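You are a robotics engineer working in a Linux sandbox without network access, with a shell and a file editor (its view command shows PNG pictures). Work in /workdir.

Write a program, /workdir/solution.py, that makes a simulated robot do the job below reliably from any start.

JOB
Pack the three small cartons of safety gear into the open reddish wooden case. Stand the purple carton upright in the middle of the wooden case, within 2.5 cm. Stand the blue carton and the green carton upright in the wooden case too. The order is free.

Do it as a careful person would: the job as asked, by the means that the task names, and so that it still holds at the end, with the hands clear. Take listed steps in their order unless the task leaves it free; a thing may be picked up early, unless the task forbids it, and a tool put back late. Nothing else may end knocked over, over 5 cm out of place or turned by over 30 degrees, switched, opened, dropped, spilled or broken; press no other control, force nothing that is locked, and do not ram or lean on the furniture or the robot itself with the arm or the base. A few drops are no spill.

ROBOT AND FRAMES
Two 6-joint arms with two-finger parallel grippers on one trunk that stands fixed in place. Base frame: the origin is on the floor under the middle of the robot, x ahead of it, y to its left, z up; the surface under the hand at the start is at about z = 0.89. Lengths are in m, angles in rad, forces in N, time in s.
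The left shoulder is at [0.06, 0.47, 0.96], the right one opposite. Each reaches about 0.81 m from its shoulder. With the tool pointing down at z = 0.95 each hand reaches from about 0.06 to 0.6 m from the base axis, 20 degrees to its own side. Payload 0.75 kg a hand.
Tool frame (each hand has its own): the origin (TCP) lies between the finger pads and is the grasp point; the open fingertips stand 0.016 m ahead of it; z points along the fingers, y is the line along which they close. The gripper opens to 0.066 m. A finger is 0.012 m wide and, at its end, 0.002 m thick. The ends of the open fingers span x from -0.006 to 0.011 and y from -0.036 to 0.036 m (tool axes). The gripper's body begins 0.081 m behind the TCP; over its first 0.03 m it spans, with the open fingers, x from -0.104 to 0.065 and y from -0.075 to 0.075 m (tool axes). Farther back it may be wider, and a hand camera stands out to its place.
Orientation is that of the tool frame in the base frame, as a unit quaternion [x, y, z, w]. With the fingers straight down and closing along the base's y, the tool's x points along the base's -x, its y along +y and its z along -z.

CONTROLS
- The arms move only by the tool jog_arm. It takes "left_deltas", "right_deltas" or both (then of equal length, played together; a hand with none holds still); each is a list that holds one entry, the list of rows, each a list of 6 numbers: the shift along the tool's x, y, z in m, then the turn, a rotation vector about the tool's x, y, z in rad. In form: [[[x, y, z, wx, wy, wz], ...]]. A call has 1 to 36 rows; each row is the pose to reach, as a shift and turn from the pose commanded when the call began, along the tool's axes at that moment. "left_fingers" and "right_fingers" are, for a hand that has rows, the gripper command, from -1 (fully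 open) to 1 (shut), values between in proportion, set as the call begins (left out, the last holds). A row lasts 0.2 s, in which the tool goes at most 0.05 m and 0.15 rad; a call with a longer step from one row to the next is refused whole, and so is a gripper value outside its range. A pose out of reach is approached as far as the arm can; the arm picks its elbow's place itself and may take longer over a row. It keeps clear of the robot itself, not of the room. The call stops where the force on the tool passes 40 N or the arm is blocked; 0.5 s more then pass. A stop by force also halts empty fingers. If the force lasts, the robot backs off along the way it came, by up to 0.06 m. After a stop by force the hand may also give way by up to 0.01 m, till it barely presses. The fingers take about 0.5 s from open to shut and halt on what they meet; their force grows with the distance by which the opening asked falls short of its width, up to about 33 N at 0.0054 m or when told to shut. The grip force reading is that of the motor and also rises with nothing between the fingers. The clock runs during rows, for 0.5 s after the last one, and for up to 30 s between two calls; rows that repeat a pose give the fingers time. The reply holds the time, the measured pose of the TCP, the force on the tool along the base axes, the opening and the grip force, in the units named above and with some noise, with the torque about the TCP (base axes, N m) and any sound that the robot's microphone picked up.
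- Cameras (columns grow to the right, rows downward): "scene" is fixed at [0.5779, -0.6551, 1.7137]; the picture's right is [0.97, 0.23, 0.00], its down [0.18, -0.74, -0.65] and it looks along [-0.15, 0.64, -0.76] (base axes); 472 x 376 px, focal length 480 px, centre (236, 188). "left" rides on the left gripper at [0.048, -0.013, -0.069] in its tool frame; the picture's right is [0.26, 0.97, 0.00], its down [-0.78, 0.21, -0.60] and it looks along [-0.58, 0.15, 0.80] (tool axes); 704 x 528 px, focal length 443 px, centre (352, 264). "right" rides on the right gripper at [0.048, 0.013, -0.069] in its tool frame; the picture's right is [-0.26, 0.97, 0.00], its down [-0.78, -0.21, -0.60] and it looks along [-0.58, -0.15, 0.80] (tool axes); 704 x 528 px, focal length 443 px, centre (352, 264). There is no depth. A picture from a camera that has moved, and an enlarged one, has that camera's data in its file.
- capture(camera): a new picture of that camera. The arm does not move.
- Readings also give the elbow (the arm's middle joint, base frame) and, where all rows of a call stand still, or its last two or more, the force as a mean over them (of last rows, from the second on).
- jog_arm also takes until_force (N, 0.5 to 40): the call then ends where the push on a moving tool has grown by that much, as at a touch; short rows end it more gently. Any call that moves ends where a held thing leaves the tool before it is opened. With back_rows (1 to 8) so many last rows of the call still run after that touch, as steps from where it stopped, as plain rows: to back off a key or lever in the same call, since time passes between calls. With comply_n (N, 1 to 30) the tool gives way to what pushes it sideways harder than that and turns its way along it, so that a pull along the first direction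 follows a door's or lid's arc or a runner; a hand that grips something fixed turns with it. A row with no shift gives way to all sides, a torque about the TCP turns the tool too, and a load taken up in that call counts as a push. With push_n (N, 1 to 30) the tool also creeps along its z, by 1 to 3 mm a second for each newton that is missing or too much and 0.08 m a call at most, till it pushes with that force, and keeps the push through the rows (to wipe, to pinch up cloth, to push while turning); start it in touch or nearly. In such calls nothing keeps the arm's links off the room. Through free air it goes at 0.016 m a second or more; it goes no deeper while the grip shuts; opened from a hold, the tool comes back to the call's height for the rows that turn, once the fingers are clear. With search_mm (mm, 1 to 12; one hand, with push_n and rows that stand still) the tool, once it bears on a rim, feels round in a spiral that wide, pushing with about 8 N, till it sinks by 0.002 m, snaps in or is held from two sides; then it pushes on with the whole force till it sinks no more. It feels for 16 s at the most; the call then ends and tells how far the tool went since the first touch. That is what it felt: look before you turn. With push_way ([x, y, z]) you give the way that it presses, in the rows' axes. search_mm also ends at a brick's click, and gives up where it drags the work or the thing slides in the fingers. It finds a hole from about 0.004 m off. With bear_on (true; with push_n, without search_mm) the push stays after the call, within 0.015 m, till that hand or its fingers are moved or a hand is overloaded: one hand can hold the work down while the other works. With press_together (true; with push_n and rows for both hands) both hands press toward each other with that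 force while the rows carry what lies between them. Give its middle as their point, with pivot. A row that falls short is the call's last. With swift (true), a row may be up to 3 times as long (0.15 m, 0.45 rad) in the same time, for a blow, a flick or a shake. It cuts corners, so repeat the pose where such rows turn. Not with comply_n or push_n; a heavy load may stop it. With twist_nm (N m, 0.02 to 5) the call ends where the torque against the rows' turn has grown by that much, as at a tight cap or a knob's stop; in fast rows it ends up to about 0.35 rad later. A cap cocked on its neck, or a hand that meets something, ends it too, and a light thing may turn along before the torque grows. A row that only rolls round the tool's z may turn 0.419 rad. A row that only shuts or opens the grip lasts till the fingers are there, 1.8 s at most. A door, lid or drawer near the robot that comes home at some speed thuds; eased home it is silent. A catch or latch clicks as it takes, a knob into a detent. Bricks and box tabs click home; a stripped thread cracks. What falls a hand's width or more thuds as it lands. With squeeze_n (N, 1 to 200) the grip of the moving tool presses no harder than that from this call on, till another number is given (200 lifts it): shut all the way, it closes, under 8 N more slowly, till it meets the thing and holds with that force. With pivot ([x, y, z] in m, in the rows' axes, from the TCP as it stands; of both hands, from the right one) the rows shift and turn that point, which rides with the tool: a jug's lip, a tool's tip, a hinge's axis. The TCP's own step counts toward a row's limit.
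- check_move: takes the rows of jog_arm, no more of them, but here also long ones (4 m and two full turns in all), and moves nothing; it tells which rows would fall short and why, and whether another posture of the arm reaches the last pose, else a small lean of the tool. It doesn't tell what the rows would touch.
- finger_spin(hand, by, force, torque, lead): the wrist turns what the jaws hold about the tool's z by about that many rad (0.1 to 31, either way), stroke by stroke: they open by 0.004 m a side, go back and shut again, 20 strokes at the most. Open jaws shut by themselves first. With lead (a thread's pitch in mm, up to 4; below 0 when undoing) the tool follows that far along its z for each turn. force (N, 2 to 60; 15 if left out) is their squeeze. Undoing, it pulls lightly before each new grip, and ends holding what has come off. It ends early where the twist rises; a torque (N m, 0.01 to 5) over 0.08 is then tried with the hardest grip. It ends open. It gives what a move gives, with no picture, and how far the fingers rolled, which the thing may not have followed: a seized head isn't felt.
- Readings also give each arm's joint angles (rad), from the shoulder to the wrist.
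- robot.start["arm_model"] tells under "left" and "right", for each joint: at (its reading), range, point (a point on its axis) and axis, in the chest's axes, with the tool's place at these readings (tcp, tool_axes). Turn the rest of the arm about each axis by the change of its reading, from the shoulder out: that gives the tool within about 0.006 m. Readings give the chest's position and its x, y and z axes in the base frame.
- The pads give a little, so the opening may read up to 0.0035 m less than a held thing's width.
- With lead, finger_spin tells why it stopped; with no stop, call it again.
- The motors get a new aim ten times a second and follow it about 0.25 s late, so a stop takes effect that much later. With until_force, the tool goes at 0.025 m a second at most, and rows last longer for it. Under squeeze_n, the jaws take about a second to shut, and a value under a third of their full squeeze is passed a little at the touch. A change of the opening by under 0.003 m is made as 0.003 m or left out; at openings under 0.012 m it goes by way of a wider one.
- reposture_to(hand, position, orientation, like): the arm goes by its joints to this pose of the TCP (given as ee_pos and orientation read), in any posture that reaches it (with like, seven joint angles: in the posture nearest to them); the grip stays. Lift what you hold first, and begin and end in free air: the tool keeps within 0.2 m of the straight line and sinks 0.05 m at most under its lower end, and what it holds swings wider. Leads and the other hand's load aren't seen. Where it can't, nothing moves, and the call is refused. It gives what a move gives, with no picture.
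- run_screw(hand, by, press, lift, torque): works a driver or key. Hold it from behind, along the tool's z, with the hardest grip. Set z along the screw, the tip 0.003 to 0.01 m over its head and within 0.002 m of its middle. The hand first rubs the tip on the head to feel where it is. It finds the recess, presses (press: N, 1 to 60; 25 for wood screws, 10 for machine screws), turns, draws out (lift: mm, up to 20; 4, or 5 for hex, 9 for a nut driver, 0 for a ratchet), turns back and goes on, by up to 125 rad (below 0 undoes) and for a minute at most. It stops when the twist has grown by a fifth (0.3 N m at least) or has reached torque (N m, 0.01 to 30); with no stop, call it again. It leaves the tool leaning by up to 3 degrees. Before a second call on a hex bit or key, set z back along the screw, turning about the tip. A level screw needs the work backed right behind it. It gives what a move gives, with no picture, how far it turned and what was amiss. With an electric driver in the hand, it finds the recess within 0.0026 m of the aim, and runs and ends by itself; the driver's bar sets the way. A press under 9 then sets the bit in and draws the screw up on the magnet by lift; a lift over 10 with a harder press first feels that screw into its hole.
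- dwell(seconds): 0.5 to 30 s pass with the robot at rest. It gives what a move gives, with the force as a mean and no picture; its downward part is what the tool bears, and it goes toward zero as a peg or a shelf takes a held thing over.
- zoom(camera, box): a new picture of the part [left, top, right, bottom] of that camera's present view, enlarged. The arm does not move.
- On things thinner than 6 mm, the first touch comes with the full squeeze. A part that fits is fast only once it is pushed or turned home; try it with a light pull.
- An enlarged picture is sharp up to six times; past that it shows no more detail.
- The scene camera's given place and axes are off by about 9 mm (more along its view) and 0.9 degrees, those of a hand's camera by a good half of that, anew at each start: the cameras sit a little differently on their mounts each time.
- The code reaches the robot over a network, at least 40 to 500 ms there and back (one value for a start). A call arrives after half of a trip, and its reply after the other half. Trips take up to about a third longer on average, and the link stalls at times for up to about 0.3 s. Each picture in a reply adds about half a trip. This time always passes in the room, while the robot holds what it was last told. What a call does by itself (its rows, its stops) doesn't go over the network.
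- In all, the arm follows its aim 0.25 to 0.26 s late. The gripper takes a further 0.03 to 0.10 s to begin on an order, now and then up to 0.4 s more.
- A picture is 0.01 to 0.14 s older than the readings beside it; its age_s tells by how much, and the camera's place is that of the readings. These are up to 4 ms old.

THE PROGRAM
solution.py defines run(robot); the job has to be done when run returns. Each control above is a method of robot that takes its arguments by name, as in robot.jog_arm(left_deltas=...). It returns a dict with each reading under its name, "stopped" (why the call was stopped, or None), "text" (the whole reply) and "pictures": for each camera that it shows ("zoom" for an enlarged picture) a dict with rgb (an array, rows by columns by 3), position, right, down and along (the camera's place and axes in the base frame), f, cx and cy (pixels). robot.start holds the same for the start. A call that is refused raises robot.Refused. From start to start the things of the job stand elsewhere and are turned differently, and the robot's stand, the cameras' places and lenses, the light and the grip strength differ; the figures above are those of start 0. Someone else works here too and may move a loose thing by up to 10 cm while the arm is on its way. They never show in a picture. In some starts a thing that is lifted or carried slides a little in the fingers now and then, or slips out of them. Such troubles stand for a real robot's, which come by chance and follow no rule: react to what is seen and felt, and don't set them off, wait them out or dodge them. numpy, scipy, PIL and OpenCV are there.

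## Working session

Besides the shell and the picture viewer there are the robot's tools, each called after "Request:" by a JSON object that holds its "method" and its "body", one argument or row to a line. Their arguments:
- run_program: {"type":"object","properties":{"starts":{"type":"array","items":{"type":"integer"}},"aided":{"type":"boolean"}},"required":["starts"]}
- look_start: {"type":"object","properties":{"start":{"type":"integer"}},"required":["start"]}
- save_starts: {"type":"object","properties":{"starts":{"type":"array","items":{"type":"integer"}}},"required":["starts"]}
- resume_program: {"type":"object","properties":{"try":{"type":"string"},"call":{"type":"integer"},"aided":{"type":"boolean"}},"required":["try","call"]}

Start 0 reads:
t: 0.0
left_ee_pos: [0.2859, 0.05, 1.08]
left_orientation: [0.001, 1.0, 0.005, -0.003]
left_ft_force: [0.3, -0.6, 0.3]
left_wrist_torque: [0.05, 0.06, 0.03]
left_opening: 0.066
left_grip_force: 0.2
left_joint angles: [1.077, 0.475, 0.0, 0.826, 0.0, 1.854, 1.075]
left_elbow: [0.1498, 0.3028, 1.1999]
right_ee_pos: [0.3239, -0.2652, 1.0825]
right_orientation: [-0.001, 1.0, -0.003, -0.004]
right_ft_force: [0.5, 0.7, 0.2]
right_wrist_torque: [0.03, -0.01, 0.0]
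right_opening: 0.066
right_grip_force: 0.1
right_joint angles: [0.66, -0.077, 0.0, 1.587, 0.0, 1.641, 0.658]
right_elbow: [0.0889, -0.4481, 1.2641]
chest position: [0.0, -0.0001, 0.96]
chest axes: [[1.0, 0.0, 0.0], [0.0, 1.0, 0.0], [0.0, 0.0, 1.0]]
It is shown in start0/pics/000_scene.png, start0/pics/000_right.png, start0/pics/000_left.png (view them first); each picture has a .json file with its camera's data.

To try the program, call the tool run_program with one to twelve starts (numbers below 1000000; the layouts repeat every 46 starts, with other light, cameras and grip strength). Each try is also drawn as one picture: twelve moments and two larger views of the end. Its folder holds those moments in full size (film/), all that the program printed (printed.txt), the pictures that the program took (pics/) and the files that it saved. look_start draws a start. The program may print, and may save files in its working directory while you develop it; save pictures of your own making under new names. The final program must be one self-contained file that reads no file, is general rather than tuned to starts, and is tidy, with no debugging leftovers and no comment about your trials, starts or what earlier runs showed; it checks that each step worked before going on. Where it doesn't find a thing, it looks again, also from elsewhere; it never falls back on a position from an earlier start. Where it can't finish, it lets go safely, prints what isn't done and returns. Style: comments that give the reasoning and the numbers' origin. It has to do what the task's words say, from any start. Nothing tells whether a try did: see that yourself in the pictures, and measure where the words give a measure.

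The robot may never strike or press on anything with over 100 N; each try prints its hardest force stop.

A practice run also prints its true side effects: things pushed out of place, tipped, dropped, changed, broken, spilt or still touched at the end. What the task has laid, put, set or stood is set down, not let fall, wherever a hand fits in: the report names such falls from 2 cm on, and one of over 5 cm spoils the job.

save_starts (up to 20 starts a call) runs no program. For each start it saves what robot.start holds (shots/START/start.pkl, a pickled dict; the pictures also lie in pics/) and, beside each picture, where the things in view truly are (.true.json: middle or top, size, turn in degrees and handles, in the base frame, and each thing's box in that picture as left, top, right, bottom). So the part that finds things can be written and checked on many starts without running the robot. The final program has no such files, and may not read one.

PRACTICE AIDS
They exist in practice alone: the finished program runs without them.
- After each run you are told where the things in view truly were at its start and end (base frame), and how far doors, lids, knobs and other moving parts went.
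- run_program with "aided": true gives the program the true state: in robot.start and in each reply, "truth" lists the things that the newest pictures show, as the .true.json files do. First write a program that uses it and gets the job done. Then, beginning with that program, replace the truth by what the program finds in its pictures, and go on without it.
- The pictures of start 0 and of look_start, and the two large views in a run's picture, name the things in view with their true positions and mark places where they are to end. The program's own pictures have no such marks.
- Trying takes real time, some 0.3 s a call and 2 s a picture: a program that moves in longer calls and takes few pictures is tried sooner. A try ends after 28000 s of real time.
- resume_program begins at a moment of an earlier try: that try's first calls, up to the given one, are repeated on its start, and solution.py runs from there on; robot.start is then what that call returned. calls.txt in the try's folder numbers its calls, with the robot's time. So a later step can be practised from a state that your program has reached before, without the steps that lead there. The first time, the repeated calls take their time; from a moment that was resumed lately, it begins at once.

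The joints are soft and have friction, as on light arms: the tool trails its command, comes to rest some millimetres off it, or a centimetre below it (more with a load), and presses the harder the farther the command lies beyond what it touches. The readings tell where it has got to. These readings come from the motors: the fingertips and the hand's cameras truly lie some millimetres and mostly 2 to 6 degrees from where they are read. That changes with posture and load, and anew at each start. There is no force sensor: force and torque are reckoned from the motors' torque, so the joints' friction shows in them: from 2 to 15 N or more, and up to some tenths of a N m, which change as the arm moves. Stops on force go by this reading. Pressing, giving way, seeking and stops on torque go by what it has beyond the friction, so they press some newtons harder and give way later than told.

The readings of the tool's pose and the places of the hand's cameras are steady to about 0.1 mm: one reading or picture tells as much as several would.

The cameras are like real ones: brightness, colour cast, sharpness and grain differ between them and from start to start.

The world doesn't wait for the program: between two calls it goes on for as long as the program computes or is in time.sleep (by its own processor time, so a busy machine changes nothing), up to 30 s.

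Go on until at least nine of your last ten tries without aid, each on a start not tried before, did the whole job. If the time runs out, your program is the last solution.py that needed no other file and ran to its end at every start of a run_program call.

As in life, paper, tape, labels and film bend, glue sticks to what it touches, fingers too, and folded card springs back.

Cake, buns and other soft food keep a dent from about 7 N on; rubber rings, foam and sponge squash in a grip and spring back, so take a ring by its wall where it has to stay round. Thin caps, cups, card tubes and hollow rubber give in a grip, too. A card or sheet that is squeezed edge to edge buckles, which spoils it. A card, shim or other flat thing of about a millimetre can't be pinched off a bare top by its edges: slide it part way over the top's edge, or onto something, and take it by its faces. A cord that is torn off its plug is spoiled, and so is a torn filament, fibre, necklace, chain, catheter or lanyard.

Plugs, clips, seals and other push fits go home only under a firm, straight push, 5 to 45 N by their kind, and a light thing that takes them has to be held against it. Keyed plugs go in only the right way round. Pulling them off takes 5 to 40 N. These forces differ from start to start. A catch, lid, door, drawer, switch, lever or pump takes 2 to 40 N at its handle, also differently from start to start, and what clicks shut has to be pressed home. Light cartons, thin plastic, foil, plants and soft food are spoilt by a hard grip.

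```bash
cd /workdir; ls -laR . | head -50; cat start0/pics/*.json; nproc; python3 -V
```

```text
.:
total 16
drwxr-xr-x  4 agent agent 4096 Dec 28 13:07 .
drwxr-xr-x 22 root  root  4096 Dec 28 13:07 ..
drwxr-xr-x  2 agent agent 4096 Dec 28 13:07 pics
drwxr-xr-x  3 agent agent 4096 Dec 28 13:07 start0

./pics:
total 8
drwxr-xr-x 2 agent agent 4096 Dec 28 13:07 .
drwxr-xr-x 4 agent agent 4096 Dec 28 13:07 ..

./start0:
total 12
drwxr-xr-x 3 agent agent 4096 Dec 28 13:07 .
drwxr-xr-x 4 agent agent 4096 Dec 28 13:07 ..
drwxr-xr-x 2 agent agent 4096 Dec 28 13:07 pics

./start0/pics:
total 1264
drwxr-xr-x 2 agent agent   4096 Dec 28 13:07 .
drwxr-xr-x 3 agent agent   4096 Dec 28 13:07 ..
-rw-r--r-- 1 agent agent    197 Jan  1  1970 000_left.json
-rw-r--r-- 1 agent agent 529475 Jan  1  1970 000_left.png
-rw-r--r-- 1 agent agent    198 Jan  1  1970 000_right.json
-rw-r--r-- 1 agent agent 448151 Jan  1  1970 000_right.png
-rw-r--r-- 1 agent agent    197 Jan  1  1970 000_scene.json
-rw-r--r-- 1 agent agent 287965 Jan  1  1970 000_scene.png
{"position": [0.2383, 0.0369, 1.1494], "right": [-0.2544, 0.967, 0.0129], "down": [0.7798, 0.1972, 0.5941], "along": [0.5721, 0.1612, -0.8042], "f": 442.9, "cx": 352.0, "cy": 264.0, "age_s": 0.118}{"position": [0.2769, -0.2515, 1.1524], "right": [0.2544, 0.9671, -0.0053], "down": [0.78, -0.202, 0.5923], "along": [0.5717, -0.1548, -0.8057], "f": 442.9, "cx": 352.0, "cy": 264.0, "age_s": 0.128}{"position": [0.5779, -0.6551, 1.7137], "right": [0.9727, 0.2323, 0.0], "down": [0.1758, -0.736, -0.6538], "along": [-0.1518, 0.6359, -0.7567], "f": 480.0, "cx": 236.0, "cy": 188.0, "age_s": 0.118}2
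Python 3.13.15
```

View /workdir/start0/pics/000_scene.png

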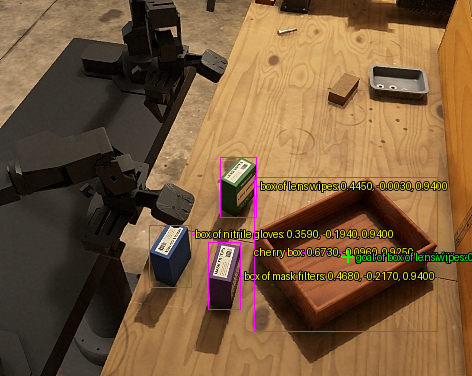

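View /workdir/start0/pics/000_right.png

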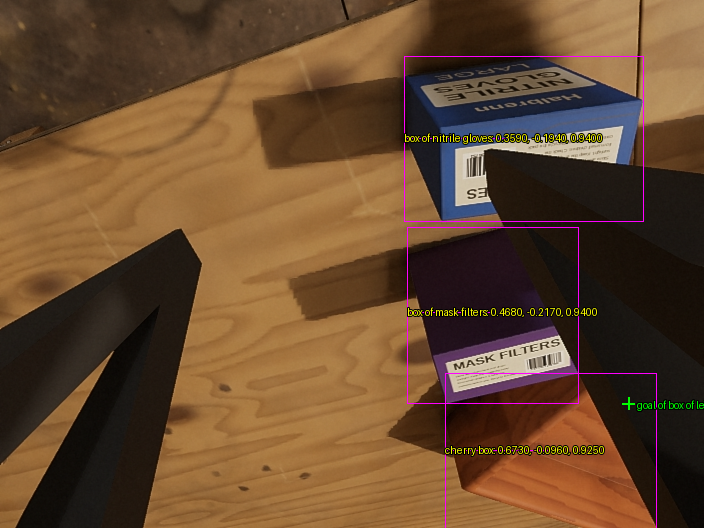

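View /workdir/start0/pics/000_left.png

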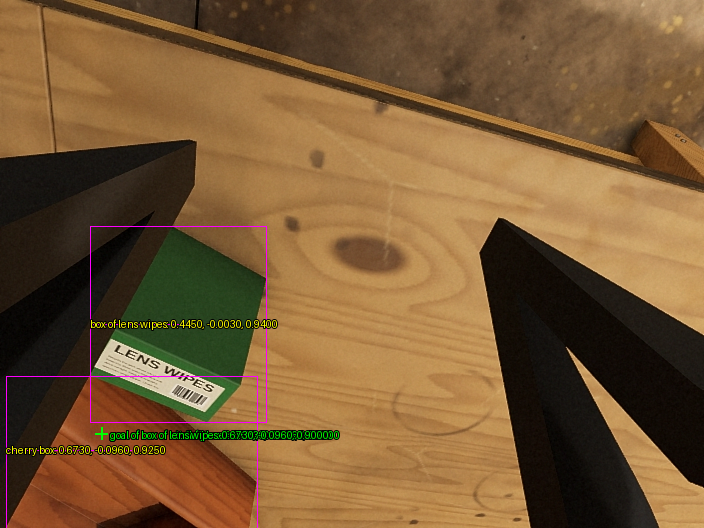

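Request:
{"method": "save_starts", "body": {
  "starts": [0,1,2,3,4,5,6,7,8,9,10,11,12,13,14,15,16,17,18,19]
}}

```text
shots/0: start.pkl, pics/000_scene.true.json, pics/000_right.true.json, pics/000_left.true.json
shots/1: start.pkl, pics/000_scene.true.json, pics/000_right.true.json, pics/000_left.true.json
shots/2: start.pkl, pics/000_scene.true.json, pics/000_right.true.json, pics/000_left.true.json
shots/3: start.pkl, pics/000_scene.true.json, pics/000_right.true.json, pics/000_left.true.json
shots/4: start.pkl, pics/000_scene.true.json, pics/000_right.true.json, pics/000_left.true.json
shots/5: start.pkl, pics/000_scene.true.json, pics/000_right.true.json, pics/000_left.true.json
shots/6: start.pkl, pics/000_scene.true.json, pics/000_right.true.json, pics/000_left.true.json
shots/7: start.pkl, pics/000_scene.true.json, pics/000_right.true.json, pics/000_left.true.json
shots/8: start.pkl, pics/000_scene.true.json, pics/000_right.true.json, pics/000_left.true.json
shots/9: start.pkl, pics/000_scene.true.json, pics/000_right.true.json, pics/000_left.true.json
shots/10: start.pkl, pics/000_scene.true.json, pics/000_right.true.json, pics/000_left.true.json
shots/11: start.pkl, pics/000_scene.true.json, pics/000_right.true.json, pics/000_left.true.json
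shots/12: start.pkl, pics/000_scene.true.json, pics/000_right.true.json, pics/000_left.true.json
shots/13: start.pkl, pics/000_scene.true.json, pics/000_right.true.json, pics/000_left.true.json
shots/14: start.pkl, pics/000_scene.true.json, pics/000_right.true.json, pics/000_left.true.json
shots/15: start.pkl, pics/000_scene.true.json, pics/000_right.true.json, pics/000_left.true.json
shots/16: start.pkl, pics/000_scene.true.json, pics/000_right.true.json, pics/000_left.true.json
shots/17: start.pkl, pics/000_scene.true.json, pics/000_right.true.json, pics/000_left.true.json
shots/18: start.pkl, pics/000_scene.true.json, pics/000_right.true.json, pics/000_left.true.json
shots/19: start.pkl, pics/000_scene.true.json, pics/000_right.true.json, pics/000_left.true.json
```

```bash
cd /workdir; ls shots/0 shots/0/pics; cat shots/0/pics/000_scene.true.json; echo; python3 -c "
import pickle
d=pickle.load(open('shots/0/start.pkl','rb'))
for k,v in d.items():
    if k=='pictures':
        for c,p in v.items(): print(c,{a:(b.shape if a=='rgb' else b) for a,b in p.items()})
    else: print(k,repr(v))
"
```

```text
shots/0:
pics
start.pkl

shots/0/pics:
000_left.json
000_left.png
000_left.true.json
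000_right.json
000_right.png
000_right.true.json
000_scene.json
000_scene.png
000_scene.true.json
{"time_s": 0.0, "things": [{"name": "box of mask filters", "centre": [0.468, -0.217, 0.94], "size": [0.075, 0.04, 0.1], "yaw": 90.0, "tilt": 0, "foot_top_z": [0.89, 0.99], "box": [208, 242, 240, 309]}, {"name": "cherry box", "top": [0.673, -0.096, 0.9], "size": [0.18, 0.26], "yaw": 133.0}, {"name": "box of nitrile gloves", "centre": [0.359, -0.194, 0.94], "size": [0.075, 0.04, 0.1], "yaw": -100.0, "tilt": 0, "foot_top_z": [0.89, 0.99], "box": [149, 225, 191, 287]}, {"name": "box of lens wipes", "centre": [0.445, -0.003, 0.94], "size": [0.075, 0.04, 0.1], "yaw": 68.0, "tilt": 0, "foot_top_z": [0.89, 0.99], "box": [220, 157, 256, 217]}, {"name": "cherry box", "centre": [0.673, -0.096, 0.925], "size": [0.2, 0.28, 0.07], "yaw": 133.0, "tilt": 0, "foot_top_z": [0.89, 0.96], "box": [254, 177, 437, 331]}]}
stopped None
text 't: 0.0\nleft_ee_pos: [0.2859, 0.05, 1.08]\nleft_orientation: [0.001, 1.0, 0.005, -0.003]\nleft_ft_force: [0.3, -0.6, 0.3]\nleft_wrist_torque: [0.05, 0.06, 0.03]\nleft_opening: 0.066\nleft_grip_force: 0.2\nleft_joint angles: [1.077, 0.475, 0.0, 0.826, 0.0, 1.854, 1.075]\nleft_elbow: [0.1498, 0.3028, 1.1999]\nright_ee_pos: [0.3239, -0.2652, 1.0825]\nright_orientation: [-0.001, 1.0, -0.003, -0.004]\nright_ft_force: [0.5, 0.7, 0.2]\nright_wrist_torque: [0.03, -0.01, 0.0]\nright_opening: 0.066\nright_grip_force: 0.1\nright_joint angles: [0.66, -0.077, 0.0, 1.587, 0.0, 1.641, 0.658]\nright_elbow: [0.0889, -0.4481, 1.2641]\nchest position: [0.0, -0.0001, 0.96]\nchest axes: [[1.0, 0.0, 0.0], [0.0, 1.0, 0.0], [0.0, 0.0, 1.0]]'
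t 0.0
left_ee_pos [0.2859, 0.05, 1.08]
left_orientation [0.001, 1.0, 0.005, -0.003]
left_ft_force [0.3, -0.6, 0.3]
left_wrist_torque [0.05, 0.06, 0.03]
left_opening 0.066
left_grip_force 0.2
left_joint angles [1.077, 0.475, 0.0, 0.826, 0.0, 1.854, 1.075]
left_elbow [0.1498, 0.3028, 1.1999]
right_ee_pos [0.3239, -0.2652, 1.0825]
right_orientation [-0.001, 1.0, -0.003, -0.004]
right_ft_force [0.5, 0.7, 0.2]
right_wrist_torque [0.03, -0.01, 0.0]
right_opening 0.066
right_grip_force 0.1
right_joint angles [0.66, -0.077, 0.0, 1.587, 0.0, 1.641, 0.658]
right_elbow [0.0889, -0.4481, 1.2641]
chest position [0.0, -0.0001, 0.96]
chest axes [[1.0, 0.0, 0.0], [0.0, 1.0, 0.0], [0.0, 0.0, 1.0]]
scene {'position': array([ 0.5779, -0.6551,  1.7137]), 'right': array([0.9727, 0.2323, 0.    ]), 'down': array([ 0.1758, -0.736 , -0.6538]), 'along': array([-0.1518,  0.6359, -0.7567]), 'f': 480.0, 'cx': 236.0, 'cy': 188.0, 'age_s': 0.118, 'rgb': (376, 472, 3)}
right {'position': array([ 0.2769, -0.2515,  1.1524]), 'right': array([ 0.2544,  0.9671, -0.0053]), 'down': array([ 0.78  , -0.202 ,  0.5923]), 'along': array([ 0.5717, -0.1548, -0.8057]), 'f': 442.9, 'cx': 352.0, 'cy': 264.0, 'age_s': 0.128, 'rgb': (528, 704, 3)}
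left {'position': array([0.2383, 0.0369, 1.1494]), 'right': array([-0.2544,  0.967 ,  0.0129]), 'down': array([0.7798, 0.1972, 0.5941]), 'along': array([ 0.5721,  0.1612, -0.8042]), 'f': 442.9, 'cx': 352.0, 'cy': 264.0, 'age_s': 0.118, 'rgb': (528, 704, 3)}
arm_model {'left': {'at': [1.07704, 0.47456, 0.0, 0.82554, 0.0007, 1.85406, 1.07495], 'range': [[-3.05433, 3.05433], [-1.81514, 1.22173], [0.0, 0.0], [0.03491, 3.10669], [-3.05433, 3.05433], [-1.8326, 2.19911], [-3.05433, 3.05433]], 'point': [[0.06, 0.47, -0.0481], [0.06, 0.47, 0.0], [0.06, 0.47, 0.0], [0.1501, 0.3026, 0.2396], [0.2414, 0.1329, 0.2931], [0.2871, 0.0481, 0.3198], [0.2864, 0.0492, 0.2151]], 'axis': [[0.0, 0.0, -1.0], [0.8805, 0.474, 0.0], [0.0, 0.0, 0.0], [0.8805, 0.474, 0.0], [-0.4567, 0.8485, -0.2674], [0.8806, 0.4738, -0.0007], [0.0066, -0.0108, 0.9999]], 'slides': [False, False, False, False, False, False, False], 'tcp': [0.2858, 0.0502, 0.1201], 'tool_axes': [[-1.0, 0.0015, 0.0058], [0.0016, 0.9999, 0.0108], [-0.0058, 0.0108, -0.9999]]}, 'right': {'at': [0.65973, -0.07697, 0.0, 1.58563, 0.00087, 1.64131, 0.65764], 'range': [[-3.05433, 3.05433], [-1.81514, 1.22173], [0.0, 0.0], [0.03491, 3.10669], [-3.05433, 3.05433], [-1.8326, 2.19911], [-3.05433, 3.05433]], 'point': [[0.06, -0.47, -0.048], [0.06, -0.47, 0.0], [0.06, -0.47, 0.0], [0.0887, -0.4477, 0.3037], [0.2464, -0.3254, 0.3161], [0.3253, -0.2642, 0.3223], [0.3245, -0.2647, 0.2175]], 'axis': [[0.0, 0.0, 1.0], [-0.613, 0.7901, 0.0], [0.0, 0.0, 0.0], [-0.613, 0.7901, 0.0], [0.7886, 0.6118, 0.062], [-0.613, 0.7901, 0.0008], [-0.0071, -0.0045, -1.0]], 'slides': [False, False, False, False, False, False, False], 'tcp': [0.3239, -0.2651, 0.1225], 'tool_axes': [[-1.0, -0.0014, 0.0063], [-0.0014, 1.0, -0.0045], [-0.0063, -0.0045, -1.0]]}}
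```

Request:
{"method": "save_starts", "body": {
  "starts": [20,21,22,23,24,25,26,27,28,29,30,31,32,33,34,35]
}}

```text
shots/20: start.pkl, pics/000_scene.true.json, pics/000_right.true.json, pics/000_left.true.json
shots/21: start.pkl, pics/000_scene.true.json, pics/000_right.true.json, pics/000_left.true.json
shots/22: start.pkl, pics/000_scene.true.json, pics/000_right.true.json, pics/000_left.true.json
shots/23: start.pkl, pics/000_scene.true.json, pics/000_right.true.json, pics/000_left.true.json
shots/24: start.pkl, pics/000_scene.true.json, pics/000_right.true.json, pics/000_left.true.json
shots/25: start.pkl, pics/000_scene.true.json, pics/000_right.true.json, pics/000_left.true.json
shots/26: start.pkl, pics/000_scene.true.json, pics/000_right.true.json, pics/000_left.true.json
shots/27: start.pkl, pics/000_scene.true.json, pics/000_right.true.json, pics/000_left.true.json
shots/28: start.pkl, pics/000_scene.true.json, pics/000_right.true.json, pics/000_left.true.json
shots/29: start.pkl, pics/000_scene.true.json, pics/000_right.true.json, pics/000_left.true.json
shots/30: start.pkl, pics/000_scene.true.json, pics/000_right.true.json, pics/000_left.true.json
shots/31: start.pkl, pics/000_scene.true.json, pics/000_right.true.json, pics/000_left.true.json
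shots/32: start.pkl, pics/000_scene.true.json, pics/000_right.true.json, pics/000_left.true.json
shots/33: start.pkl, pics/000_scene.true.json, pics/000_right.true.json, pics/000_left.true.json
shots/34: start.pkl, pics/000_scene.true.json, pics/000_right.true.json, pics/000_left.true.json
shots/35: start.pkl, pics/000_scene.true.json, pics/000_right.true.json, pics/000_left.true.json
```

```bash
cd /workdir; mkdir -p dev; cat > dev/tab.py <<'E'
import pickle,json,glob,os,numpy as np
for s in sorted(int(x) for x in os.listdir('shots')):
    d=pickle.load(open(f'shots/{s}/start.pkl','rb'))
    t=json.load(open(f'shots/{s}/pics/000_scene.true.json'))['things']
    p=d['pictures']['scene']
    print(s,'L',d['left_ee_pos'],'R',d['right_ee_pos'],'cam',p['position'],p['along'],p['f'],p['rgb'].shape,d['pictures']['left']['rgb'].shape, d['pictures']['left']['f'],d['chest position'])
    for x in t:
        if 'centre' in x: print('    ',x['name'],x['centre'],x['size'],x['yaw'],x.get('foot_top_z'))
E
python3 dev/tab.py
```

```text
0 L [0.2859, 0.05, 1.08] R [0.3239, -0.2652, 1.0825] cam [ 0.5779 -0.6551  1.7137] [-0.1518  0.6359 -0.7567] 480.0 (376, 472, 3) (528, 704, 3) 442.9 [0.0, -0.0001, 0.96]
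     box of mask filters [0.468, -0.217, 0.94] [0.075, 0.04, 0.1] 90.0 [0.89, 0.99]
     box of nitrile gloves [0.359, -0.194, 0.94] [0.075, 0.04, 0.1] -100.0 [0.89, 0.99]
     box of lens wipes [0.445, -0.003, 0.94] [0.075, 0.04, 0.1] 68.0 [0.89, 0.99]
     cherry box [0.673, -0.096, 0.925] [0.2, 0.28, 0.07] 133.0 [0.89, 0.96]
1 L [0.2899, 0.2041, 1.1152] R [0.2864, -0.0436, 1.0801] cam [0.7441 0.8172 1.9127] [-0.2824 -0.616  -0.7354] 516.5 (376, 472, 3) (528, 704, 3) 442.9 [-0.0002, 0.0, 0.9601]
     box of mask filters [0.427, 0.184, 0.94] [0.075, 0.04, 0.1] 90.0 [0.89, 0.99]
     box of nitrile gloves [0.367, -0.168, 0.94] [0.075, 0.04, 0.1] 94.0 [0.89, 0.99]
     box of lens wipes [0.339, 0.159, 0.94] [0.075, 0.04, 0.1] 75.0 [0.89, 0.99]
     cherry box [0.635, 0.111, 0.925] [0.2, 0.28, 0.07] 177.0 [0.89, 0.96]
2 L [0.2726, 0.0983, 1.0812] R [0.2694, -0.1081, 1.0812] cam [0.2733 0.4895 1.7073] [ 0.1631 -0.6502 -0.7421] 467.1 (376, 472, 3) (528, 704, 3) 442.9 [-0.0002, -0.0001, 0.9599]
     box of mask filters [0.353, 0.04, 0.94] [0.075, 0.04, 0.1] 90.0 [0.89, 0.99]
     box of nitrile gloves [0.484, -0.228, 0.94] [0.075, 0.04, 0.1] -160.0 [0.89, 0.99]
     box of lens wipes [0.41, 0.06, 0.94] [0.075, 0.04, 0.1] 90.0 [0.89, 0.99]
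     cherry box [0.595, 0.016, 0.925] [0.2, 0.28, 0.07] -159.0 [0.89, 0.96]
3 L [0.3075, 0.1762, 1.1233] R [0.2792, -0.0787, 1.0807] cam [ 0.4776 -0.4492  1.7617] [-0.1599  0.5642 -0.81  ] 458.6 (376, 472, 3) (528, 704, 3) 442.9 [0.0, 0.0, 0.9601]
     box of mask filters [0.376, 0.022, 0.94] [0.075, 0.04, 0.1] 90.0 [0.89, 0.99]
     box of nitrile gloves [0.335, -0.126, 0.94] [0.075, 0.04, 0.1] -43.0 [0.89, 0.99]
     box of lens wipes [0.326, 0.164, 0.94] [0.075, 0.04, 0.1] 86.0 [0.89, 0.99]
     cherry box [0.582, 0.157, 0.925] [0.2, 0.28, 0.07] 108.0 [0.89, 0.96]
4 L [0.2706, 0.1052, 1.0813] R [0.3133, -0.1651, 1.082] cam [ 1.0821 -0.4132  1.5207] [-0.758   0.3609 -0.5433] 512.0 (376, 472, 3) (528, 704, 3) 442.9 [0.0001, -0.0, 0.9601]
     box of mask filters [0.383, -0.054, 0.94] [0.075, 0.04, 0.1] 90.0 [0.89, 0.99]
     box of nitrile gloves [0.3, -0.187, 0.94] [0.075, 0.04, 0.1] -151.0 [0.89, 0.99]
     box of lens wipes [0.282, 0.162, 0.94] [0.075, 0.04, 0.1] 168.0 [0.89, 0.99]
     cherry box [0.65, -0.099, 0.925] [0.2, 0.28, 0.07] -59.0 [0.89, 0.96]
5 L [0.2703, 0.1051, 1.0813] R [0.2969, -0.194, 1.1103] cam [ 1.0684 -0.2034  1.5069] [-0.7781  0.1495 -0.6101] 425.1 (376, 472, 3) (528, 704, 3) 442.9 [-0.0, 0.0001, 0.9599]
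     box of mask filters [0.297, 0.061, 0.94] [0.075, 0.04, 0.1] 90.0 [0.89, 0.99]
     box of nitrile gloves [0.339, -0.115, 0.94] [0.075, 0.04, 0.1] 111.0 [0.89, 0.99]
     box of lens wipes [0.481, 0.072, 0.94] [0.075, 0.04, 0.1] -162.0 [0.89, 0.99]
     cherry box [0.599, -0.155, 0.925] [0.2, 0.28, 0.07] 170.0 [0.89, 0.96]
6 L [0.2832, 0.0602, 1.0805] R [0.3078, -0.1757, 1.0818] cam [ 1.0351 -0.4914  1.5506] [-0.6712  0.475  -0.5691] 516.5 (376, 472, 3) (528, 704, 3) 442.9 [0.0, 0.0001, 0.9603]
     box of mask filters [0.312, -0.195, 0.94] [0.075, 0.04, 0.1] 90.0 [0.89, 0.99]
     box of nitrile gloves [0.47, -0.129, 0.94] [0.075, 0.04, 0.1] 81.0 [0.89, 0.99]
     box of lens wipes [0.284, 0.016, 0.94] [0.075, 0.04, 0.1] -48.0 [0.89, 0.99]
     cherry box [0.688, -0.069, 0.925] [0.2, 0.28, 0.07] -17.0 [0.89, 0.96]
7 L [0.2815, 0.0717, 1.0796] R [0.3101, -0.172, 1.0817] cam [ 0.7864 -0.492   1.6729] [-0.4353  0.6021 -0.6694] 516.5 (376, 472, 3) (528, 704, 3) 442.9 [0.0001, -0.0, 0.9599]
     box of mask filters [0.361, -0.006, 0.94] [0.075, 0.04, 0.1] 90.0 [0.89, 0.99]
     box of nitrile gloves [0.297, -0.196, 0.94] [0.075, 0.04, 0.1] 59.0 [0.89, 0.99]
     box of lens wipes [0.291, 0.099, 0.94] [0.075, 0.04, 0.1] -8.0 [0.89, 0.99]
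     cherry box [0.58, 0.019, 0.925] [0.2, 0.28, 0.07] 95.0 [0.89, 0.96]
8 L [0.2635, 0.1212, 1.1144] R [0.3559, -0.6837, 1.067] cam [ 0.7932 -0.8197  1.7875] [-0.3512  0.5923 -0.7251] 458.3 (376, 472, 3) (528, 704, 3) 442.9 [-0.0001, -0.0, 0.9599]
     box of mask filters [0.453, -0.029, 0.94] [0.075, 0.04, 0.1] 90.0 [0.89, 0.99]
     box of nitrile gloves [0.368, -0.02, 0.94] [0.075, 0.04, 0.1] -174.0 [0.89, 0.99]
     box of lens wipes [0.445, 0.217, 0.94] [0.075, 0.04, 0.1] -70.0 [0.89, 0.99]
     wrench [0.439, -0.78, 0.893] [0.248, 0.036, 0.006] 20.0 [0.89, 0.896]
9 L [0.2882, 0.2062, 1.1147] R [0.288, -0.0353, 1.0798] cam [0.827  0.7101 1.6354] [-0.3573 -0.5768 -0.7346] 392.3 (376, 472, 3) (528, 704, 3) 442.9 [0.0001, 0.0002, 0.96]
     box of mask filters [0.423, 0.063, 0.94] [0.075, 0.04, 0.1] 90.0 [0.89, 0.99]
     box of nitrile gloves [0.468, -0.078, 0.94] [0.075, 0.04, 0.1] -37.0 [0.89, 0.99]
     box of lens wipes [0.426, 0.226, 0.94] [0.075, 0.04, 0.1] 46.0 [0.89, 0.99]
10 L [0.3435, 0.2389, 1.0821] R [0.2893, -0.0211, 1.0795] cam [ 0.8278 -0.3446  1.7198] [-0.4557  0.5048 -0.7331] 516.5 (376, 472, 3) (528, 704, 3) 442.9 [0.0, 0.0002, 0.9599]
     box of mask filters [0.29, 0.074, 0.94] [0.075, 0.04, 0.1] 90.0 [0.89, 0.99]
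     box of nitrile gloves [0.363, 0.016, 0.94] [0.075, 0.04, 0.1] 49.0 [0.89, 0.99]
     box of lens wipes [0.349, 0.26, 0.94] [0.075, 0.04, 0.1] -37.0 [0.89, 0.99]
     cherry box [0.704, 0.169, 0.925] [0.2, 0.28, 0.07] -18.0 [0.89, 0.96]
11 L [0.3103, 0.1717, 1.1101] R [0.2713, -0.1036, 1.0809] cam [-0.3092  0.6681  1.8692] [ 0.5513 -0.5181 -0.6539] 516.5 (376, 472, 3) (528, 704, 3) 442.9 [0.0001, 0.0, 0.9602]
     box of mask filters [0.277, -0.018, 0.94] [0.075, 0.04, 0.1] 90.0 [0.89, 0.99]
     box of nitrile gloves [0.359, -0.001, 0.94] [0.075, 0.04, 0.1] -133.0 [0.89, 0.99]
     box of lens wipes [0.289, 0.106, 0.94] [0.075, 0.04, 0.1] 140.0 [0.89, 0.99]
     cherry box [0.585, 0.116, 0.925] [0.2, 0.28, 0.07] 165.0 [0.89, 0.96]
12 L [0.2886, 0.034, 1.0797] R [0.2758, -0.2219, 1.164] cam [ 0.6029 -0.6017  1.6672] [-0.2854  0.557  -0.78  ] 430.0 (376, 472, 3) (528, 704, 3) 442.9 [-0.0001, -0.0, 0.96]
     box of mask filters [0.374, -0.18, 0.94] [0.075, 0.04, 0.1] 90.0 [0.89, 0.99]
     box of nitrile gloves [0.383, -0.336, 0.94] [0.075, 0.04, 0.1] 131.0 [0.89, 0.99]
     box of lens wipes [0.419, 0.125, 0.94] [0.075, 0.04, 0.1] -120.0 [0.89, 0.99]
     cherry box [0.57, -0.233, 0.925] [0.2, 0.28, 0.07] 6.0 [0.89, 0.96]
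13 L [0.2899, 0.0214, 1.0793] R [0.3513, -0.2276, 1.082] cam [0.8839 0.1607 1.6567] [-0.6116 -0.1916 -0.7677] 379.3 (376, 472, 3) (528, 704, 3) 442.9 [-0.0001, -0.0001, 0.96]
     box of mask filters [0.269, -0.14, 0.94] [0.075, 0.04, 0.1] 90.0 [0.89, 0.99]
     box of nitrile gloves [0.282, -0.254, 0.94] [0.075, 0.04, 0.1] -74.0 [0.89, 0.99]
     box of lens wipes [0.27, 0.07, 0.94] [0.075, 0.04, 0.1] 90.0 [0.89, 0.99]
     cherry box [0.476, 0.016, 0.925] [0.2, 0.28, 0.07] -112.0 [0.89, 0.96]
14 L [0.2904, 0.2035, 1.1185] R [0.2882, -0.0338, 1.08] cam [ 0.9773 -0.3467  1.629 ] [-0.572   0.5453 -0.6127] 441.9 (376, 472, 3) (528, 704, 3) 442.9 [-0.0, -0.0, 0.9601]
     box of mask filters [0.473, 0.129, 0.94] [0.075, 0.04, 0.1] 90.0 [0.89, 0.99]
     box of nitrile gloves [0.492, -0.074, 0.94] [0.075, 0.04, 0.1] 43.0 [0.89, 0.99]
     box of lens wipes [0.378, 0.276, 0.94] [0.075, 0.04, 0.1] -118.0 [0.89, 0.99]
     cherry box [0.68, 0.23, 0.925] [0.2, 0.28, 0.07] 18.0 [0.89, 0.96]
15 L [0.3472, 0.452, 1.1364] R [0.3005, -0.4702, 1.1582] cam [ 1.0285 -0.5006  1.5306] [-0.7257  0.4869 -0.486 ] 366.7 (376, 472, 3) (528, 704, 3) 442.9 [0.0001, 0.0, 0.9599]
     box of mask filters [0.348, 0.282, 0.94] [0.075, 0.04, 0.1] 90.0 [0.89, 0.99]
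     box of nitrile gloves [0.472, -0.018, 0.94] [0.075, 0.04, 0.1] 11.0 [0.89, 0.99]
     box of lens wipes [0.485, 0.386, 0.94] [0.075, 0.04, 0.1] -81.0 [0.89, 0.99]
     hex bolt [0.397, 0.698, 0.898] [0.067, 0.018, 0.016] 40.0 [0.89, 0.906]
     wrench [0.389, -0.73, 0.893] [0.248, 0.036, 0.006] 20.0 [0.89, 0.896]
     cherry box [0.564, 0.219, 0.925] [0.2, 0.28, 0.07] 92.0 [0.89, 0.96]
     sanding blank [0.59, 0.749, 0.905] [0.1, 0.045, 0.03] 70.0 [0.89, 0.92]
16 L [0.2797, 0.0777, 1.0804] R [0.3021, -0.1851, 1.0818] cam [0.6534 0.407  1.7203] [-0.2651 -0.5671 -0.7798] 470.8 (376, 472, 3) (528, 704, 3) 442.9 [0.0001, -0.0002, 0.96]
     box of mask filters [0.335, -0.063, 0.94] [0.075, 0.04, 0.1] 90.0 [0.89, 0.99]
     box of nitrile gloves [0.355, -0.26, 0.94] [0.075, 0.04, 0.1] -24.0 [0.89, 0.99]
     box of lens wipes [0.481, 0.105, 0.94] [0.075, 0.04, 0.1] -29.0 [0.89, 0.99]
     cherry box [0.671, -0.181, 0.925] [0.2, 0.28, 0.07] 108.0 [0.89, 0.96]
17 L [0.3004, 0.4699, 1.1577] R [0.3105, -0.4178, 1.1658] cam [1.2284 0.3327 1.5735] [-0.8239 -0.3316 -0.4596] 365.1 (376, 472, 3) (528, 704, 3) 442.9 [0.0002, 0.0001, 0.9602]
     box of mask filters [0.432, -0.328, 0.94] [0.075, 0.04, 0.1] 90.0 [0.89, 0.99]
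     box of nitrile gloves [0.341, -0.464, 0.94] [0.075, 0.04, 0.1] -7.0 [0.89, 0.99]
     box of lens wipes [0.398, -0.14, 0.94] [0.075, 0.04, 0.1] -49.0 [0.89, 0.99]Traceback (most recent call last):
  File "/workdir/dev/tab.py", line 8, in <module>
    if 'centre' in x: print('    ',x['name'],x['centre'],x['size'],x['yaw'],x.get('foot_top_z'))
                                                         ~^^^^^^^^
KeyError: 'size'
```

Request:
{"method": "save_starts", "body": {
  "starts": [36,37,38,39,40,41,42,43,44,45]
}}

```text
shots/36: start.pkl, pics/000_scene.true.json, pics/000_right.true.json, pics/000_left.true.json
shots/37: start.pkl, pics/000_scene.true.json, pics/000_right.true.json, pics/000_left.true.json
shots/38: start.pkl, pics/000_scene.true.json, pics/000_right.true.json, pics/000_left.true.json
shots/39: start.pkl, pics/000_scene.true.json, pics/000_right.true.json, pics/000_left.true.json
shots/40: start.pkl, pics/000_scene.true.json, pics/000_right.true.json, pics/000_left.true.json
shots/41: start.pkl, pics/000_scene.true.json, pics/000_right.true.json, pics/000_left.true.json
shots/42: start.pkl, pics/000_scene.true.json, pics/000_right.true.json, pics/000_left.true.json
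shots/43: start.pkl, pics/000_scene.true.json, pics/000_right.true.json, pics/000_left.true.json
shots/44: start.pkl, pics/000_scene.true.json, pics/000_right.true.json, pics/000_left.true.json
shots/45: start.pkl, pics/000_scene.true.json, pics/000_right.true.json, pics/000_left.true.json
```

```bash
cd /workdir; cat > dev/tab.py <<'E'
import pickle,json,glob,os,numpy as np
for s in sorted(int(x) for x in os.listdir('shots')):
    if s<17: continue
    d=pickle.load(open(f'shots/{s}/start.pkl','rb'))
    T={}
    for c in ('scene','left','right'):
      for x in json.load(open(f'shots/{s}/pics/000_{c}.true.json'))['things']:
        if 'centre' in x: T[x['name']]=x
    p=d['pictures']['scene']
    print(s,'L',d['left_ee_pos'],'R',d['right_ee_pos'],'cam',p['position'],p['f'])
    print('    ',' | '.join(f"{x['name'][-8:]} {x['centre'][:2]} {x.get('yaw')}" for x in T.values()))
E
python3 dev/tab.py; cat shots/17/pics/000_scene.true.json
python3 -c "
from PIL import Image,ImageDraw
for k in range(0,46,12):
    im=Image.new('RGB',(472*4,376*3))
    for i in range(12):
        if k+i<46:
            a=Image.open(f'shots/{k+i}/pics/000_scene.png'); ImageDraw.Draw(a).text((5,5),str(k+i),fill='yellow'); im.paste(a,(472*(i%4),376*(i//4)))
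    im.save(f'dev/m{k}.png')
"
```

```text
17 L [0.3004, 0.4699, 1.1577] R [0.3105, -0.4178, 1.1658] cam [1.2284 0.3327 1.5735] 365.1
      filters [0.432, -0.328] 90.0 | e gloves [0.341, -0.464] -7.0 | ns wipes [0.398, -0.14] -49.0 | ck crank [0.377, 0.57] None | r offcut [0.298, 0.55] 87.0 | hex bolt [0.397, 0.348] 40.0 | ng blank [0.59, 0.27] 70.0 | erry box [0.676, -0.369] 33.0
18 L [0.3391, 0.246, 1.0813] R [0.2773, -0.0845, 1.0799] cam [ 0.9012 -0.305   1.6367] 516.5
      filters [0.403, -0.013] 90.0 | e gloves [0.64, -0.018] -174.0 | ns wipes [0.411, 0.188] -67.0 | erry box [0.628, 0.17] -96.0
19 L [0.2765, 0.0884, 1.0808] R [0.2872, -0.2073, 1.1485] cam [ 0.6785 -0.6297  1.6343] 413.4
      filters [0.381, -0.097] 90.0 | e gloves [0.335, -0.211] 143.0 | ns wipes [0.451, 0.179] 125.0
20 L [0.3102, 0.1711, 1.1271] R [0.2848, -0.0576, 1.0797] cam [0.6092 0.5944 1.7355] 469.2
      filters [0.333, -0.01] 90.0 | e gloves [0.407, -0.083] 129.0 | ns wipes [0.46, 0.317] 131.0 | erry box [0.647, 0.061] 48.0
21 L [0.2944, 0.1979, 1.1291] R [0.2873, -0.0416, 1.0804] cam [ 1.0228 -0.3011  1.5479] 494.3
      filters [0.393, 0.055] 90.0 | e gloves [0.39, -0.075] 150.0 | ns wipes [0.515, 0.277] -21.0
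22 L [0.2753, 0.0915, 1.0803] R [0.2646, -0.1187, 1.1245] cam [0.5869 0.6108 1.5573] 516.5
      filters [0.294, -0.063] 90.0 | e gloves [0.378, -0.109] -136.0 | ns wipes [0.414, 0.18] 76.0 | erry box [0.577, -0.04] 5.0
23 L [0.3128, 0.3189, 1.1799] R [0.2887, -0.0302, 1.0807] cam [1.1036 0.0931 1.5755] 516.5
      filters [0.291, 0.131] 90.0 | e gloves [0.413, -0.08] -156.0 | ns wipes [0.32, 0.303] -59.0 | erry box [0.612, 0.145] 23.0
24 L [0.2608, 0.1279, 1.082] R [0.2702, -0.1065, 1.0815] cam [ 1.0155 -0.4771  1.518 ] 453.2
      filters [0.344, 0.044] 90.0 | e gloves [0.446, -0.185] -124.0 | ns wipes [0.366, 0.135] 164.0 | erry box [0.619, 0.123] -128.0
25 L [0.3968, 0.4706, 1.1045] R [0.3555, -0.2824, 1.1078] cam [1.057  0.5072 1.5514] 385.4
      filters [0.389, -0.214] 90.0 | e gloves [0.418, -0.348] 84.0 | ns wipes [0.527, 0.087] -46.0 | hex bolt [0.497, 0.698] 40.0 | ng blank [0.69, 0.422] 70.0 | erry box [0.664, -0.287] 91.0 | hex nut [0.786, 0.458] 1.0
26 L [0.316, 0.1602, 1.0813] R [0.2797, -0.0748, 1.0807] cam [0.6667 0.6314 1.5927] 430.9
      filters [0.288, 0.039] 90.0 | e gloves [0.405, -0.189] -78.0 | ns wipes [0.306, 0.275] -150.0 | erry box [0.613, 0.066] 5.0
27 L [0.3094, 0.1725, 1.0818] R [0.2677, -0.1109, 1.0814] cam [ 0.9183 -0.4844  1.6442] 480.7
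      filters [0.384, -0.028] 90.0 | e gloves [0.53, -0.152] 153.0 | ns wipes [0.33, 0.125] 123.0 | erry box [0.681, 0.124] 131.0
28 L [0.2805, 0.0732, 1.0799] R [0.3156, -0.161, 1.0821] cam [ 0.8326 -0.6295  1.4584] 500.0
      filters [0.382, -0.051] 90.0 | e gloves [0.378, -0.219] -41.0 | ns wipes [0.478, 0.137] 174.0 | erry box [0.658, -0.124] -9.0
29 L [0.272, 0.1016, 1.0813] R [0.3039, -0.1814, 1.0817] cam [0.4777 0.8831 1.8006] 516.5
      filters [0.315, -0.064] 90.0 | e gloves [0.478, -0.288] -26.0 | ns wipes [0.304, 0.126] -140.0 | erry box [0.609, -0.016] -13.0
30 L [0.2618, 0.125, 1.0817] R [0.2731, -0.098, 1.0809] cam [0.8304 0.2274 1.7493] 353.9
      filters [0.319, 0.044] 90.0 | e gloves [0.322, -0.078] 38.0 | ns wipes [0.382, 0.054] 88.0 | erry box [0.588, -0.014] 138.0
31 L [0.2615, 0.1257, 1.0815] R [0.2704, -0.1058, 1.0813] cam [ 0.872  -0.739   1.9505] 516.5
      filters [0.305, -0.043] 90.0 | e gloves [0.307, -0.206] 116.0 | ns wipes [0.41, 0.088] -27.0 | erry box [0.646, 0.118] -171.0
32 L [0.28, 0.0764, 1.0806] R [0.3174, -0.1577, 1.081] cam [ 0.6503 -0.5946  1.5447] 516.5
      filters [0.416, -0.103] 90.0 | e gloves [0.331, -0.093] -167.0 | ns wipes [0.376, 0.132] 38.0 | erry box [0.591, -0.003] 10.0
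33 L [0.3021, 0.1855, 1.1053] R [0.2881, -0.0327, 1.0794] cam [ 0.2915 -0.7929  1.8595] 516.5
      filters [0.396, 0.146] 90.0 | e gloves [0.33, -0.083] -13.0 | ns wipes [0.468, 0.355] -73.0 | erry box [0.605, 0.02] 86.0
34 L [0.3488, 0.2317, 1.0812] R [0.2756, -0.09, 1.0805] cam [ 0.5606 -0.4787  1.7114] 484.9
      filters [0.267, 0.021] 90.0 | e gloves [0.332, -0.169] -134.0 | ns wipes [0.266, 0.17] 90.0 | erry box [0.47, 0.097] -133.0 | ng blank [0.446, 0.62] 70.0
35 L [0.2814, 0.0739, 1.1066] R [0.3058, -0.1786, 1.0822] cam [0.365  0.5003 1.6433] 427.4
      filters [0.464, -0.011] 90.0 | e gloves [0.391, -0.341] 30.0 | ns wipes [0.35, 0.0] -160.0 | erry box [0.672, -0.048] 2.0
36 L [0.3103, 0.1715, 1.0816] R [0.2741, -0.0952, 1.0809] cam [0.2965 0.6333 1.7275] 412.4
      filters [0.375, 0.143] 90.0 | e gloves [0.427, -0.101] 89.0 | ns wipes [0.281, 0.062] -177.0 | erry box [0.693, 0.081] -167.0
37 L [0.2994, 0.1894, 1.1136] R [0.2812, -0.0698, 1.0804] cam [0.4258 0.8304 1.5561] 493.8
      filters [0.361, 0.177] 90.0 | e gloves [0.495, -0.026] 178.0 | ns wipes [0.495, 0.203] 87.0
38 L [0.2661, 0.1167, 1.0811] R [0.3152, -0.1612, 1.0812] cam [ 0.8234 -0.3343  1.6926] 516.5
      filters [0.353, -0.055] 90.0 | e gloves [0.395, -0.195] -117.0 | ns wipes [0.351, 0.145] 74.0 | erry box [0.537, 0.077] -162.0
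39 L [0.2665, 0.1157, 1.0812] R [0.3122, -0.1674, 1.0814] cam [ 0.7295 -0.4624  1.6544] 500.7
      filters [0.304, -0.012] 90.0 | e gloves [0.373, -0.152] -89.0 | ns wipes [0.373, 0.083] -70.0 | erry box [0.602, -0.05] 180.0
40 L [0.2837, 0.0614, 1.0801] R [0.3406, -0.2432, 1.0817] cam [0.8646 0.5537 1.5289] 417.1
      filters [0.426, -0.155] 90.0 | e gloves [0.38, -0.327] 116.0 | ns wipes [0.426, 0.123] -20.0 | erry box [0.722, -0.19] 80.0
41 L [0.2637, 0.1213, 1.0815] R [0.2752, -0.0928, 1.1211] cam [0.6288 0.7027 1.5361] 490.6
      filters [0.304, 0.089] 90.0 | e gloves [0.368, -0.034] -113.0 | ns wipes [0.381, 0.086] 153.0 | erry box [0.639, 0.003] 124.0
42 L [0.3967, 0.4705, 1.1101] R [0.3663, -0.3171, 1.1148] cam [-0.126  -0.2086  1.6702] 412.7
      filters [0.35, -0.252] 90.0 | e gloves [0.394, -0.346] 82.0 | ns wipes [0.419, -0.022] -38.0 | hex bolt [0.397, 0.648] 40.0 | ng blank [0.59, 0.39] 70.0 | hex nut [0.75, 0.425] 2.0 | erry box [0.668, -0.169] -89.0 | rew tray [0.73, 0.45] 4.0
43 L [0.2834, 0.2133, 1.1347] R [0.2827, -0.0657, 1.0804] cam [ 0.6344 -0.4604  1.632 ] 516.5
      filters [0.561, 0.007] 90.0 | e gloves [0.378, 0.013] -67.0 | ns wipes [0.384, 0.327] 132.0
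44 L [0.3963, 0.4705, 1.1082] R [0.3391, -0.4952, 1.1131] cam [0.6683 0.5821 1.7495] 378.3
      filters [0.313, -0.226] 90.0 | e gloves [0.457, -0.359] 71.0 | ns wipes [0.414, -0.043] -5.0 | hex bolt [0.397, 0.448] 40.0 | r offcut [0.298, 0.65] 87.0 | ng blank [0.622, 0.32] 70.0 | hex nut [0.751, 0.359] -1.0 | erry box [0.671, -0.321] -88.0 | rew tray [0.762, 0.38] 4.0
45 L [0.2695, 0.1062, 1.081] R [0.2764, -0.0909, 1.1098] cam [0.7066 0.4588 1.6344] 475.2
      filters [0.354, 0.001] 90.0 | e gloves [0.463, -0.131] -171.0 | ns wipes [0.424, 0.202] 108.0 | erry box [0.539, 0.04] 89.0
{"time_s": 0.0, "things": [{"name": "box of mask filters", "centre": [0.432, -0.328, 0.94], "size": [0.075, 0.04, 0.1], "yaw": 90.0, "tilt": 0, "foot_top_z": [0.89, 0.99], "box": [114, 200, 145, 236]}, {"name": "cherry box", "top": [0.676, -0.369, 0.9], "size": [0.18, 0.26], "yaw": 33.0}, {"name": "box of nitrile gloves", "centre": [0.341, -0.464, 0.94], "size": [0.075, 0.04, 0.1], "yaw": -7.0, "tilt": 0, "foot_top_z": [0.89, 0.99], "box": [99, 180, 126, 216]}, {"name": "box of lens wipes", "centre": [0.398, -0.14, 0.94], "size": [0.075, 0.04, 0.1], "yaw": -49.0, "tilt": 0, "foot_top_z": [0.89, 0.99], "box": [172, 206, 201, 243]}, {"name": "tailstock crank", "centre": [0.377, 0.57, 1.191], "handles": [[0.35, 0.57, 1.22]], "moves": "turns", "axis": [1.0, 0.0, 0.0], "pivot": [0.408, 0.57, 1.18], "now": 0.0, "shut_open": [0.0, 1440.0], "box": [440, 164, 472, 203]}, {"name": "cedar offcut", "centre": [0.298, 0.55, 0.899], "size": [0.096, 0.064, 0.019], "yaw": 87.0, "tilt": 0, "foot_top_z": [0.89, 0.909]}, {"name": "hex bolt", "centre": [0.397, 0.348, 0.898], "size": [0.067, 0.018, 0.016], "yaw": 40.0, "tilt": 0, "foot_top_z": [0.89, 0.906], "box": [335, 261, 353, 281]}, {"name": "sanding blank",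 "centre": [0.59, 0.27, 0.905], "size": [0.1, 0.045, 0.03], "yaw": 70.0, "tilt": 0, "foot_top_z": [0.89, 0.92], "box": [280, 292, 326, 332]}, {"name": "cherry box", "centre": [0.676, -0.369, 0.925], "size": [0.2, 0.28, 0.07], "yaw": 33.0, "tilt": 0, "foot_top_z": [0.89, 0.96], "box": [13, 229, 122, 280]}]}
```

```bash
cd /workdir; ls dev shots | head -80
```

```text
dev:
m0.png
m12.png
m24.png
m36.png
tab.py

shots:
0
1
10
11
12
13
14
15
16
17
18
19
2
20
21
22
23
24
25
26
27
28
29
3
30
31
32
33
34
35
36
37
38
39
4
40
41
42
43
44
45
5
6
7
8
9
```

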